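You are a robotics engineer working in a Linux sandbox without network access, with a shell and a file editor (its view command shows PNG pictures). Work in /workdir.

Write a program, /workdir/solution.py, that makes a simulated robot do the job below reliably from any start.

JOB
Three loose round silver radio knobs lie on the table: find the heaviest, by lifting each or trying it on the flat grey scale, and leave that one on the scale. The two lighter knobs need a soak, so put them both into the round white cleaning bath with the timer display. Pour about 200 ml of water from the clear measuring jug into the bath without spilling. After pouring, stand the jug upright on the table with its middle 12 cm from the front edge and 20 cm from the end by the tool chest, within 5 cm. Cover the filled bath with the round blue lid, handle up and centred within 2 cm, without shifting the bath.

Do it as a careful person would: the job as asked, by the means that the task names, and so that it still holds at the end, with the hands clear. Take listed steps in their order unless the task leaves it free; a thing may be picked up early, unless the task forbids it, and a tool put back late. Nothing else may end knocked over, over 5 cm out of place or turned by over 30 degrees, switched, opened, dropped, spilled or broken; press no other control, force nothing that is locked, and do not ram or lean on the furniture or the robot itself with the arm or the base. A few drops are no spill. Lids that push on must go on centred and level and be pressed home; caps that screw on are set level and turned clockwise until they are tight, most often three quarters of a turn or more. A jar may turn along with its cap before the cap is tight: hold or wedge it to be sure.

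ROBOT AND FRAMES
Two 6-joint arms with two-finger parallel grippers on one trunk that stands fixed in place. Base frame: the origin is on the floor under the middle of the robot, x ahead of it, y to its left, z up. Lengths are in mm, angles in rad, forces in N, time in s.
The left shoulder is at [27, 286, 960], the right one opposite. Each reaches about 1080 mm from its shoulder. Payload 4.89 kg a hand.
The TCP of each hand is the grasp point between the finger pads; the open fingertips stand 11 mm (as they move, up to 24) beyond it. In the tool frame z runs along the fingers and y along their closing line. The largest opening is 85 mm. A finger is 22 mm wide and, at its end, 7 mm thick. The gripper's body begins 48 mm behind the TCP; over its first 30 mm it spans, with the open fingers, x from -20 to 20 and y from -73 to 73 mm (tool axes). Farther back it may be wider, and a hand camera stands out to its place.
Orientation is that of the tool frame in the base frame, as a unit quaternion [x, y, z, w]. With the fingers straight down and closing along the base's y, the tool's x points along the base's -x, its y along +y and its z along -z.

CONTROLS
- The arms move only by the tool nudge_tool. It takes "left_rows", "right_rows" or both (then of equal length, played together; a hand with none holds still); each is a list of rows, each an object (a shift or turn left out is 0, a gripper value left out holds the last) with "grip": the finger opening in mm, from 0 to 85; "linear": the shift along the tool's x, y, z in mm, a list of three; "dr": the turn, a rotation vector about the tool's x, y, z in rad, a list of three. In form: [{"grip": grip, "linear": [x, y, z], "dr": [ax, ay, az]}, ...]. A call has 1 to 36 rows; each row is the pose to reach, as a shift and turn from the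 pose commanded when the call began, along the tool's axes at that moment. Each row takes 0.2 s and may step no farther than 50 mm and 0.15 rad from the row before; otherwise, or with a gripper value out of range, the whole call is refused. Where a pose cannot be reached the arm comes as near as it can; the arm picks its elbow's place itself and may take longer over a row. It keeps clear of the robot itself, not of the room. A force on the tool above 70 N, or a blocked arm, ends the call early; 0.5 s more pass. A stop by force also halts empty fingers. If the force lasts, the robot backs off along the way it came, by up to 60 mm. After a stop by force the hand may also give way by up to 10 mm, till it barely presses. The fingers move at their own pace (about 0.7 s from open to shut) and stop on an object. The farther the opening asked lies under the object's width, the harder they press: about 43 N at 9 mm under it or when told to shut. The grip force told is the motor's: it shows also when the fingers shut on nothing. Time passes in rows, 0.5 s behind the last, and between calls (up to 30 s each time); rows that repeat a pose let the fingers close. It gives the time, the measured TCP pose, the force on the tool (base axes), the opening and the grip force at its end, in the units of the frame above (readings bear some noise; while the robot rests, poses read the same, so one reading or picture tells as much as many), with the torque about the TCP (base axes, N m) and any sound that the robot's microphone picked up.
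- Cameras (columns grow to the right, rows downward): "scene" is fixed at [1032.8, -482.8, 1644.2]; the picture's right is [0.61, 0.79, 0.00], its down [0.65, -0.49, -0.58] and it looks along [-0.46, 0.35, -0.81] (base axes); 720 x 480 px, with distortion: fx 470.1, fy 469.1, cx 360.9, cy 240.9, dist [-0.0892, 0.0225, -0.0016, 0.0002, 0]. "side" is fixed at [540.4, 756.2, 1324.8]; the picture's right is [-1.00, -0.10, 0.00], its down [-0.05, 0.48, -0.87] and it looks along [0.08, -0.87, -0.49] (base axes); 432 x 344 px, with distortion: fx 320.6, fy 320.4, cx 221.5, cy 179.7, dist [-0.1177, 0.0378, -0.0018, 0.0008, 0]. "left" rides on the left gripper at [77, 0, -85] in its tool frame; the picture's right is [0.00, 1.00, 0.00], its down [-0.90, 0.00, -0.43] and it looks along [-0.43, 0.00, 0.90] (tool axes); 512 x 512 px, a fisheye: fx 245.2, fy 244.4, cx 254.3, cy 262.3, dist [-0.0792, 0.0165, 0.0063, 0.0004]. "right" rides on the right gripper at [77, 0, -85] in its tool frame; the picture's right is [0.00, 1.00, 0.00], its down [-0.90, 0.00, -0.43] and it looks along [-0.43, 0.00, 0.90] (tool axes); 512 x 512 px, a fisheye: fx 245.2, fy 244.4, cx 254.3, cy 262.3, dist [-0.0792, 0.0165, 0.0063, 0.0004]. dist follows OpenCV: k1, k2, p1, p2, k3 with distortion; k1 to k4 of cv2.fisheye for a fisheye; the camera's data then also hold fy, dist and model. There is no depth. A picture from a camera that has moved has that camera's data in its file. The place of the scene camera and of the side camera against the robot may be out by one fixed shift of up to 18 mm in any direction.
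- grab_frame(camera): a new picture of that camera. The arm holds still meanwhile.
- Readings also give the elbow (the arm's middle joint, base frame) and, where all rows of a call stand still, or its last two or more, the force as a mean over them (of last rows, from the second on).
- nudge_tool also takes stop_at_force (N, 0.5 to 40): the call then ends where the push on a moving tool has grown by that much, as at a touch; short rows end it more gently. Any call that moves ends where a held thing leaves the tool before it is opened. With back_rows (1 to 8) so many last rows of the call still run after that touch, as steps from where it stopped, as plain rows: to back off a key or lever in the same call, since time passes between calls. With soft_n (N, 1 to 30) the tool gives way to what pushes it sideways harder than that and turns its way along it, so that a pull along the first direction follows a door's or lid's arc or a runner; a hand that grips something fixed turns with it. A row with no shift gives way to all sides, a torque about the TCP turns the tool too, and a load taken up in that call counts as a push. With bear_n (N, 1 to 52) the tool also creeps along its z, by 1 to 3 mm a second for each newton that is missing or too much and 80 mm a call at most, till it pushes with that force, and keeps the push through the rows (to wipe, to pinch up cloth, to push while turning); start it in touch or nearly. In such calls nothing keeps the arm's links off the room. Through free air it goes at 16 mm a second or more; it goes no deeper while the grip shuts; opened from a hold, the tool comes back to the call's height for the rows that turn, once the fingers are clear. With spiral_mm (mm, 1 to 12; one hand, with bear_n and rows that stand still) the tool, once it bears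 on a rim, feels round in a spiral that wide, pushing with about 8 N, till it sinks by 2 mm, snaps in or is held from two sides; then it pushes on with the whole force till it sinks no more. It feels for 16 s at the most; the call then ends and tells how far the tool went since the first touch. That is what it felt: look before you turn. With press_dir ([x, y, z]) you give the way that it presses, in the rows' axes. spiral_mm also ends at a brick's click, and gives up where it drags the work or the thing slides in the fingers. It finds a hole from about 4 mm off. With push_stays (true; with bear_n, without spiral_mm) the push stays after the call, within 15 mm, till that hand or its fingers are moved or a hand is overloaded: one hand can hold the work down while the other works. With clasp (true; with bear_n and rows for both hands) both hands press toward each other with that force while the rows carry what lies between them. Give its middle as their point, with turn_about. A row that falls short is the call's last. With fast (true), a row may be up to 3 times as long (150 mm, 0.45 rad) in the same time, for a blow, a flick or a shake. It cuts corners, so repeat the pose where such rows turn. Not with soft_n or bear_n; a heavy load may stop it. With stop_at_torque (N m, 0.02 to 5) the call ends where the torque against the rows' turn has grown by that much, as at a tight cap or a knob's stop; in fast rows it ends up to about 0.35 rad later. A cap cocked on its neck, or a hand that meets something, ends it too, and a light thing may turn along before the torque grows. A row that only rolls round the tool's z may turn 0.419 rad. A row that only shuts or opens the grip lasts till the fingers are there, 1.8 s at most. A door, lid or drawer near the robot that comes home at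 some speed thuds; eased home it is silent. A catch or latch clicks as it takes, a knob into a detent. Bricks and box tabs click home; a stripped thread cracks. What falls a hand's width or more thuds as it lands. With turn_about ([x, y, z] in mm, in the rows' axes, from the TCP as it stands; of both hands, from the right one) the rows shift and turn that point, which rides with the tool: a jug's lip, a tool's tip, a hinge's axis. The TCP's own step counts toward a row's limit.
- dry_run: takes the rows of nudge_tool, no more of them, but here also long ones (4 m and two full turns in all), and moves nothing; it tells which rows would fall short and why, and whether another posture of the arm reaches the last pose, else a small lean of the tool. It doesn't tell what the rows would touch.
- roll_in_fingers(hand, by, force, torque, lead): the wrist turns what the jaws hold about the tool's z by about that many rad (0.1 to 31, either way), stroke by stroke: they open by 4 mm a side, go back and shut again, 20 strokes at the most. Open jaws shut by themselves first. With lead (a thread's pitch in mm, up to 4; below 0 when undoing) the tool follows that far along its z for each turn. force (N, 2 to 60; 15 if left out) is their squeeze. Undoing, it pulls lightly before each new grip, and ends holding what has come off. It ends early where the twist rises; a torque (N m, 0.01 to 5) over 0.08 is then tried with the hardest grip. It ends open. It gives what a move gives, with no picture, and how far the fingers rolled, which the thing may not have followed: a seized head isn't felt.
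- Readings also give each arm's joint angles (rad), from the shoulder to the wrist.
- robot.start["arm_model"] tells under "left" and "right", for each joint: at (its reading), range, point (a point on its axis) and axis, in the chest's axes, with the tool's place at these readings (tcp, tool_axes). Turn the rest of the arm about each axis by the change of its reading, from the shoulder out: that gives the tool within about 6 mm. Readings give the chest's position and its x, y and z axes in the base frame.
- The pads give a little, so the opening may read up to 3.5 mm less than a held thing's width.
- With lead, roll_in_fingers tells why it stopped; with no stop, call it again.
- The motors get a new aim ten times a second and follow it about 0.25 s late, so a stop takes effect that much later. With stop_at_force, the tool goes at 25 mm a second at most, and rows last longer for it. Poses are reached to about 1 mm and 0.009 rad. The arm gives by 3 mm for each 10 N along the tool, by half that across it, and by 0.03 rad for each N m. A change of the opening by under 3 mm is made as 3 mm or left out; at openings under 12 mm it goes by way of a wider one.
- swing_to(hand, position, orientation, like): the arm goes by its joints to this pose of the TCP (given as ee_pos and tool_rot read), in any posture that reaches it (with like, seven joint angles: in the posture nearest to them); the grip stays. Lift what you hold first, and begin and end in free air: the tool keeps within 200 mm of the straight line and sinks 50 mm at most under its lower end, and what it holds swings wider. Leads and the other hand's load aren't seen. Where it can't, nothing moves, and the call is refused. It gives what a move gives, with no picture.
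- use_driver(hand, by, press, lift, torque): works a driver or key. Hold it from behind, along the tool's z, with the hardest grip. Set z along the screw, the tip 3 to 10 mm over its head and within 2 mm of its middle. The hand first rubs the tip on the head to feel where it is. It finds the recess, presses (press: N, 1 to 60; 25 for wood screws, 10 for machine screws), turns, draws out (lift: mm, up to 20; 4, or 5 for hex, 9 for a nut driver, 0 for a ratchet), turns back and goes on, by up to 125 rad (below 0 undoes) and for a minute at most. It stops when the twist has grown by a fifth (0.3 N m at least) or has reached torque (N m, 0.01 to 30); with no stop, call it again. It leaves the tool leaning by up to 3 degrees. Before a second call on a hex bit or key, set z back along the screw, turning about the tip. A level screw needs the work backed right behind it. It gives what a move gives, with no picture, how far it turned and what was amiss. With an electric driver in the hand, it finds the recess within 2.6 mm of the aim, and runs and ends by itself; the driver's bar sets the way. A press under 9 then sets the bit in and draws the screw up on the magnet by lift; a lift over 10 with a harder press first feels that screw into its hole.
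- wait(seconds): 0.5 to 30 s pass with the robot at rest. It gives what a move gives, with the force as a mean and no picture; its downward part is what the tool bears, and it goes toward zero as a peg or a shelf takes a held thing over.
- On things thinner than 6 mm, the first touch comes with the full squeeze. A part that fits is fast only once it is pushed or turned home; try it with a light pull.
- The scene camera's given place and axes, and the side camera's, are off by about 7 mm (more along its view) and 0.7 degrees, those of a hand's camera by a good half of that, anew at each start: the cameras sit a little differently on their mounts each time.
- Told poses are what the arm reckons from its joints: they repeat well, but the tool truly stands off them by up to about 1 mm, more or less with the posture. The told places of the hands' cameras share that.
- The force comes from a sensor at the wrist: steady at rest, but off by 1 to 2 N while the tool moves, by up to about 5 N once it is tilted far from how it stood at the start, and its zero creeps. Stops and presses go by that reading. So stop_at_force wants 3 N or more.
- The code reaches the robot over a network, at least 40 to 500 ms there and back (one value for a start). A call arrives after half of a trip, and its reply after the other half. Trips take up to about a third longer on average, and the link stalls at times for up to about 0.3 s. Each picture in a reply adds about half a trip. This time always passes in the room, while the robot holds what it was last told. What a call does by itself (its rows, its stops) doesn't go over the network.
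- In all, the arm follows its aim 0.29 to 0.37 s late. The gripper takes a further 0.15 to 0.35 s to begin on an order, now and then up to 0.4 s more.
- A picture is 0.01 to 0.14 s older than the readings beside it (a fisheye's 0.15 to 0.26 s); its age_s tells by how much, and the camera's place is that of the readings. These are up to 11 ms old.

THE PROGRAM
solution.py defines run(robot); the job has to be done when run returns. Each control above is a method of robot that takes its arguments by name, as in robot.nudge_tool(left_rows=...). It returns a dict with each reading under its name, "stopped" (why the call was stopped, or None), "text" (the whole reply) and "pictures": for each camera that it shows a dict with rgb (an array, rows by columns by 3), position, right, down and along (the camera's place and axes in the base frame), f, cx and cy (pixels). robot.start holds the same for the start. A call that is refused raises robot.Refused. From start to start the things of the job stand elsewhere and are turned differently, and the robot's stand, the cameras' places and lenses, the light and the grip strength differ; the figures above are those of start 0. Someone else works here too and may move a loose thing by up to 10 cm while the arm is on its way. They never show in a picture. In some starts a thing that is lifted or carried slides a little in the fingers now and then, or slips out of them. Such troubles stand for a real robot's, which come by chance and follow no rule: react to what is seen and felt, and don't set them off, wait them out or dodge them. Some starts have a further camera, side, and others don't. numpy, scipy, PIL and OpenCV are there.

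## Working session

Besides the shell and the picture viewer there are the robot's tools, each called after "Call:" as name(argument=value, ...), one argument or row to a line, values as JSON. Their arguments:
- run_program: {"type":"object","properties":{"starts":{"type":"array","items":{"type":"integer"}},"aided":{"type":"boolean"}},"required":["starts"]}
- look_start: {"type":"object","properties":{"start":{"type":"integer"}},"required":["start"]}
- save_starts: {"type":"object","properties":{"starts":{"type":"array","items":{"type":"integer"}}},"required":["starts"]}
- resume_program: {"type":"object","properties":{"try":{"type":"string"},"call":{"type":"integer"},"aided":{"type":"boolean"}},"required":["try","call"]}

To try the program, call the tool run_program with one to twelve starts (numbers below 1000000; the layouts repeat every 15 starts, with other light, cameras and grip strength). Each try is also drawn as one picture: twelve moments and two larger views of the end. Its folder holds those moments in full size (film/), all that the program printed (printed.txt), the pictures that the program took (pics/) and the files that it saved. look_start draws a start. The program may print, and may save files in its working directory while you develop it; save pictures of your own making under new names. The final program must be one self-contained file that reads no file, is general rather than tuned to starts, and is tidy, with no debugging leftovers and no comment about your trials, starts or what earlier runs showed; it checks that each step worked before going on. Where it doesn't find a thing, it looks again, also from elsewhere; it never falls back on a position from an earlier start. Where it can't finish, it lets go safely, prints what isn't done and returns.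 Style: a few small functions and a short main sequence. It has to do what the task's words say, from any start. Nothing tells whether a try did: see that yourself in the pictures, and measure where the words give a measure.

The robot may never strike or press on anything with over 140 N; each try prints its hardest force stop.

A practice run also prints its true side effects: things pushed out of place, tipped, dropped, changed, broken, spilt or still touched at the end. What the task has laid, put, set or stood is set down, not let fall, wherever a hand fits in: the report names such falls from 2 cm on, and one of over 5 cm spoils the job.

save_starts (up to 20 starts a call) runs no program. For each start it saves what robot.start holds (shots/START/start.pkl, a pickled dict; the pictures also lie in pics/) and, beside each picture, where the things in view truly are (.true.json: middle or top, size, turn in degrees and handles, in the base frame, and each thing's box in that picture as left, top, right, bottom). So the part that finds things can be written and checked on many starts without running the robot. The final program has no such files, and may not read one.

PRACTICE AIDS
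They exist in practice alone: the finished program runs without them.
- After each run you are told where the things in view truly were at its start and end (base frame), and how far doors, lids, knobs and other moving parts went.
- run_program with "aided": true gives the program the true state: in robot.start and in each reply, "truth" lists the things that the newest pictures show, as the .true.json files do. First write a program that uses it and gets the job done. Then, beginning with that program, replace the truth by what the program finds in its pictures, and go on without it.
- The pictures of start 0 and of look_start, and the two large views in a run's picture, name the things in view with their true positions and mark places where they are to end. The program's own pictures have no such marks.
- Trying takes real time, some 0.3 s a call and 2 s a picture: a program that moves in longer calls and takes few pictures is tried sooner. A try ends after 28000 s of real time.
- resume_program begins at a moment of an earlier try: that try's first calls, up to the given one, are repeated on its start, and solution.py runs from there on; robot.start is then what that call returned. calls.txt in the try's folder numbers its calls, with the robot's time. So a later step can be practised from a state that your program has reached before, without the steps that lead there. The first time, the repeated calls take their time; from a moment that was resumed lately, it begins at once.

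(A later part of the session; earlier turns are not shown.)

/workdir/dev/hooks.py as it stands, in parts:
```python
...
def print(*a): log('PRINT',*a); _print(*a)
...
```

```bash
cd /workdir && python3 - <<'E'
import numpy as np
# start: table end top, jug middle, bath middle, bath turn, lid middle, heavy knob, pan
R={3012:((430,-180),(456,-168),(813,-162),-23,(818,-151),(461,221),(463,220)),
3013:((480,-180),(502,-170),(800,-224),-71,(812,-220),(511,219),(513,220)),
3014:((480,-230),(508,-223),(854,-230),-168,(855,-242),(510,170),(513,170)),
3015:((480,-180),(504,-167),(892,-140),-180,(892,-152),(508,221),(513,220)),
3016:((480,-180),(506,-170),(930,-186),-90,(941,-186),(510,219),(513,220)),
3017:((480,-130),(503,-118),(902,-97),-101,(913,-99),(511,269),(513,270)),
3018:((430,-230),(456,-220),(791,-331),-20,(795,-320),(460,169),(463,170)),
3019:((480,-180),(505,-165),(872,-196),-7,(874,-184),(511,221),(513,220)),
3020:((430,-230),(455,-218),(784,-308),-153,(788,-318),(461,168),(463,170)),
3021:((430,-230),(455,-219),(764,-313),-36,(771,-302),(462,170),(463,170)),
3022:((430,-180),(455,-166),(829,-275),-98,(841,-276),(461,219),(463,220)),
3023:((480,-180),(507,-169),(849,-273),-116,(860,-278),(511,219),(513,220))}
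for k,(t,j,b,a,l,h,p) in R.items():
    a=np.radians(a+90); ax=np.array(b)+12*np.array([np.cos(a),np.sin(a)])
    print(k,'jug-goal %.0f'%np.linalg.norm(np.array(j)-np.array(t)-[10,10]),'lid-axis %.1f'%np.linalg.norm(l-ax),'knob-pan %.0f'%np.linalg.norm(np.subtract(h,p)))
E
cmp solution.py dev/final_037.py && echo same; ls
```

```text
3012 jug-goal 16 lid-axis 0.3 knob-pan 2
3013 jug-goal 12 lid-axis 0.7 knob-pan 2
3014 jug-goal 18 lid-axis 1.5 knob-pan 3
3015 jug-goal 14 lid-axis 0.0 knob-pan 5
3016 jug-goal 16 lid-axis 1.0 knob-pan 3
3017 jug-goal 13 lid-axis 0.8 knob-pan 2
3018 jug-goal 16 lid-axis 0.3 knob-pan 3
3019 jug-goal 16 lid-axis 0.5 knob-pan 2
3020 jug-goal 15 lid-axis 1.6 knob-pan 3
3021 jug-goal 15 lid-axis 1.3 knob-pan 1
3022 jug-goal 16 lid-axis 0.7 knob-pan 2
3023 jug-goal 17 lid-axis 0.3 knob-pan 2
same
dev
pics
runs
shots
solution.py
start0
```

View /workdir/runs/037_start3014/film.png

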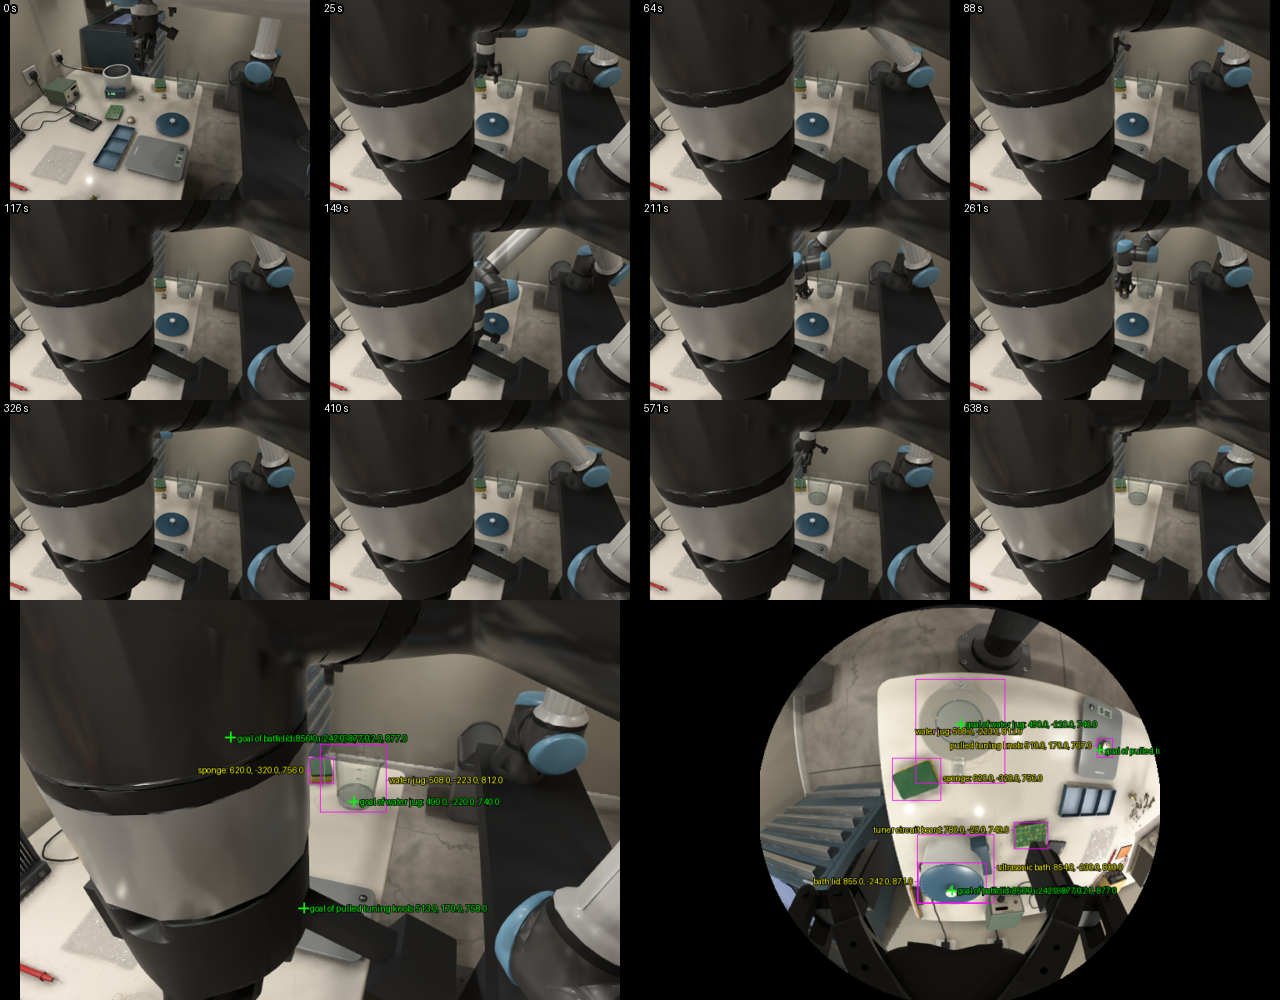

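Call:
run_program(
  starts=[3024,3025,3026],
)

```text
start 3024: the program ran to its end; ended at 511 s after 242 calls; force stops 0; side effects: none; picture: runs/038_start3024/film.png
truly, at the start (base frame, mm): pulled tuning knob middle [681.0, -9.0, 749.0], turned -176.0 degrees; parts scale pan top [513.0, 220.0, 758.0], turned -90.0 degrees; pulled tone knob middle [599.0, -29.0, 749.0], turned 26.0 degrees; ultrasonic bath middle [818.0, -195.0, 800.0], turned -93.0 degrees; pulled tone knob middle [553.0, -117.0, 749.0], turned 44.0 degrees; water jug middle [423.0, -294.0, 812.0], turned -89.0 degrees; table end top [480.0, -180.0, 740.0], turned -90.0 degrees; bath lid middle [439.0, 29.0, 756.0], turned 168.0 degrees; sponge middle [620.0, -270.0, 756.0]; parts scale middle [495.0, 220.0, 749.0], turned -90.0 degrees; parts scale tare button middle [409.0, 165.0, 759.0], slid to -0.0 (shut 0.0, open 2.0)
truly, at the end (base frame, mm): pulled tuning knob middle [510.0, 220.0, 767.0], turned -176.0 degrees; parts scale pan top [513.0, 220.0, 758.0], turned -90.0 degrees; pulled tone knob middle [848.0, -190.0, 804.0], turned 43.0 degrees; ultrasonic bath middle [818.0, -195.0, 800.0], turned -93.0 degrees; pulled tone knob middle [814.0, -199.0, 804.0], turned 61.0 degrees; water jug middle [504.0, -169.0, 812.0], turned 0.0 degrees; table end top [480.0, -180.0, 740.0], turned -90.0 degrees; bath lid middle [830.0, -195.0, 871.0], turned 168.0 degrees; sponge middle [620.0, -270.0, 756.0]; bath start button middle [724.0, -225.0, 774.0], slid to -0.0 (shut 0.0, open 2.0); tuner circuit board middle [780.0, 25.0, 749.0], turned -82.0 degrees
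truly, parts that move: parts scale tare button slides from 0 (shut) to 2 (open) mm: -0 at the start, -0 to -0 on the way, -0 at the end; bath start button slides from 0 (shut) to 2 (open) mm: -0 at the start, -0 to -0 on the way, -0 at the end; dial cord pulley turns from 0 (shut) to 360 (open) degrees: 0 at the start, 0 to 0 on the way, 0 at the end; soldering station power button slides from 0 (shut) to 2 (open) mm: -0 at the start, -0 to -0 on the way, -0 at the end; soldering station heat knob turns from 0 (shut) to 270 (open) degrees: 0 at the start, 0 to 0 on the way, 0 at the end; dial cord pulley turns from 0 (shut) to 360 (open) degrees: 0 at the start, 0 to 0 on the way, 0 at the end; dial cord pulley turns from 0 (shut) to 360 (open) degrees: -0 at the start, -0 to -0 on the way, -0 at the end; dial cord pulley turns from 0 (shut) to 360 (open) degrees: -0 at the start, -0 to -0 on the way, -0 at the end
The 29 mm knob weighs 14 g
The 29 mm knob weighs 14 g
The 41 mm knob weighs 30 g
193 ml poured

start 3025: the program ran to its end; ended at 600 s after 255 calls; force stops 0; side effects: none; picture: runs/038_start3025/film.png
truly, at the start (base frame, mm): pulled tuning knob middle [641.0, 63.0, 749.0], turned -51.0 degrees; parts scale pan top [513.0, 220.0, 758.0], turned -90.0 degrees; pulled tone knob middle [711.0, -64.0, 749.0], turned 23.0 degrees; ultrasonic bath middle [854.0, -140.0, 800.0], turned -101.0 degrees; pulled tone knob middle [651.0, -97.0, 749.0], turned -90.0 degrees; water jug middle [416.0, -265.0, 812.0], turned 93.0 degrees; table end top [480.0, -180.0, 740.0], turned -90.0 degrees; bath lid middle [480.0, 20.0, 756.0], turned -90.0 degrees; parts scale tare button middle [409.0, 165.0, 759.0], slid to -0.0 (shut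 0.0, open 2.0); sponge middle [620.0, -270.0, 756.0]
truly, at the end (base frame, mm): pulled tuning knob middle [510.0, 220.0, 767.0], turned -46.0 degrees; parts scale pan top [513.0, 220.0, 758.0], turned -90.0 degrees; pulled tone knob middle [882.0, -135.0, 804.0], turned 44.0 degrees; ultrasonic bath middle [854.0, -140.0, 800.0], turned -101.0 degrees; pulled tone knob middle [849.0, -147.0, 804.0], turned -69.0 degrees; water jug middle [505.0, -167.0, 812.0], turned 1.0 degrees; table end top [480.0, -180.0, 740.0], turned -90.0 degrees; bath lid middle [866.0, -142.0, 871.0], turned -90.0 degrees; sponge middle [620.0, -270.0, 756.0]; tuner circuit board middle [780.0, 25.0, 749.0], turned -82.0 degrees
truly, parts that move: parts scale tare button slides from 0 (shut) to 2 (open) mm: -0 at the start, -0 to -0 on the way, -0 at the end; bath start button slides from 0 (shut) to 2 (open) mm: -0 at the start, -0 to -0 on the way, -0 at the end; dial cord pulley turns from 0 (shut) to 360 (open) degrees: 0 at the start, 0 to 0 on the way, 0 at the end; soldering station heat knob turns from 0 (shut) to 270 (open) degrees: 0 at the start, 0 to 0 on the way, 0 at the end; soldering station power button slides from 0 (shut) to 2 (open) mm: -0 at the start, -0 to -0 on the way, -0 at the end; dial cord pulley turns from 0 (shut) to 360 (open) degrees: 0 at the start, 0 to 0 on the way, 0 at the end; dial cord pulley turns from 0 (shut) to 360 (open) degrees: -0 at the start, -0 to -0 on the way, -0 at the end; dial cord pulley turns from 0 (shut) to 360 (open) degrees: -0 at the start, -0 to -0 on the way, -0 at the end
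The 29 mm knob weighs 14 g
The 29 mm knob weighs 14 g
weigh_knob: the fingers shut to 0 mm; trying again
The 41 mm knob weighs 30 g
188 ml poured

start 3026: the program ran to its end; ended at 565 s after 251 calls; force stops 0; side effects: none; picture: runs/038_start3026/film.png
truly, at the start (base frame, mm): pulled tuning knob middle [565.0, 42.0, 749.0], turned 127.0 degrees; parts scale pan top [463.0, 220.0, 758.0], turned -90.0 degrees; pulled tone knob middle [703.0, -117.0, 749.0], turned -152.0 degrees; ultrasonic bath middle [803.0, -246.0, 800.0], turned -91.0 degrees; pulled tone knob middle [563.0, -169.0, 749.0], turned 102.0 degrees; water jug middle [410.0, -255.0, 812.0], turned -90.0 degrees; table end top [430.0, -180.0, 740.0], turned -90.0 degrees; bath lid middle [430.0, 20.0, 756.0], turned -90.0 degrees; parts scale middle [445.0, 220.0, 749.0], turned -90.0 degrees; sorting tray middle [628.0, 215.0, 750.0], turned -90.0 degrees; parts scale tare button middle [359.0, 165.0, 759.0], slid to -0.0 (shut 0.0, open 2.0); tuner circuit board middle [730.0, 25.0, 749.0], turned -82.0 degrees; sponge middle [570.0, -270.0, 756.0]; bath start button middle [710.0, -279.0, 774.0], slid to -0.0 (shut 0.0, open 2.0)
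truly, at the end (base frame, mm): pulled tuning knob middle [460.0, 221.0, 767.0], turned 127.0 degrees; parts scale pan top [463.0, 220.0, 758.0], turned -90.0 degrees; pulled tone knob middle [832.0, -241.0, 804.0], turned -117.0 degrees; ultrasonic bath middle [803.0, -246.0, 800.0], turned -91.0 degrees; pulled tone knob middle [799.0, -249.0, 804.0], turned 166.0 degrees; water jug middle [455.0, -166.0, 812.0], turned -2.0 degrees; table end top [430.0, -180.0, 740.0], turned -90.0 degrees; bath lid middle [815.0, -245.0, 871.0], turned -90.0 degrees; sponge middle [570.0, -270.0, 756.0]; bath start button middle [710.0, -279.0, 774.0], slid to -0.0 (shut 0.0, open 2.0); dial cord pulley middle [597.0, 465.0, 756.0], turned to 0.0 degrees (shut 0.0, open 360.0); three pulley bracket middle [605.0, 462.0, 753.0], turned -90.0 degrees; dial cord pulley middle [606.0, 468.0, 747.0], turned to -0.0 degrees (shut 0.0, open 360.0); tuner circuit board middle [730.0, 25.0, 749.0], turned -82.0 degrees
truly, parts that move: parts scale tare button slides from 0 (shut) to 2 (open) mm: -0 at the start, -0 to -0 on the way, -0 at the end; bath start button slides from 0 (shut) to 2 (open) mm: -0 at the start, -0 to -0 on the way, -0 at the end; dial cord pulley turns from 0 (shut) to 360 (open) degrees: 0 at the start, 0 to 0 on the way, 0 at the end; dial cord pulley turns from 0 (shut) to 360 (open) degrees: -0 at the start, -0 to -0 on the way, -0 at the end; dial cord pulley turns from 0 (shut) to 360 (open) degrees: 0 at the start, 0 to 0 on the way, 0 at the end; soldering station heat knob turns from 0 (shut) to 270 (open) degrees: 0 at the start, 0 to 0 on the way, 0 at the end; soldering station power button slides from 0 (shut) to 2 (open) mm: -0 at the start, -0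 to -0 on the way, -0 at the end; dial cord pulley turns from 0 (shut) to 360 (open) degrees: -0 at the start, -0 to -0 on the way, -0 at the end
The 29 mm knob weighs 14 g
The 29 mm knob weighs 14 g
The 41 mm knob weighs 30 g
194 ml poured
```

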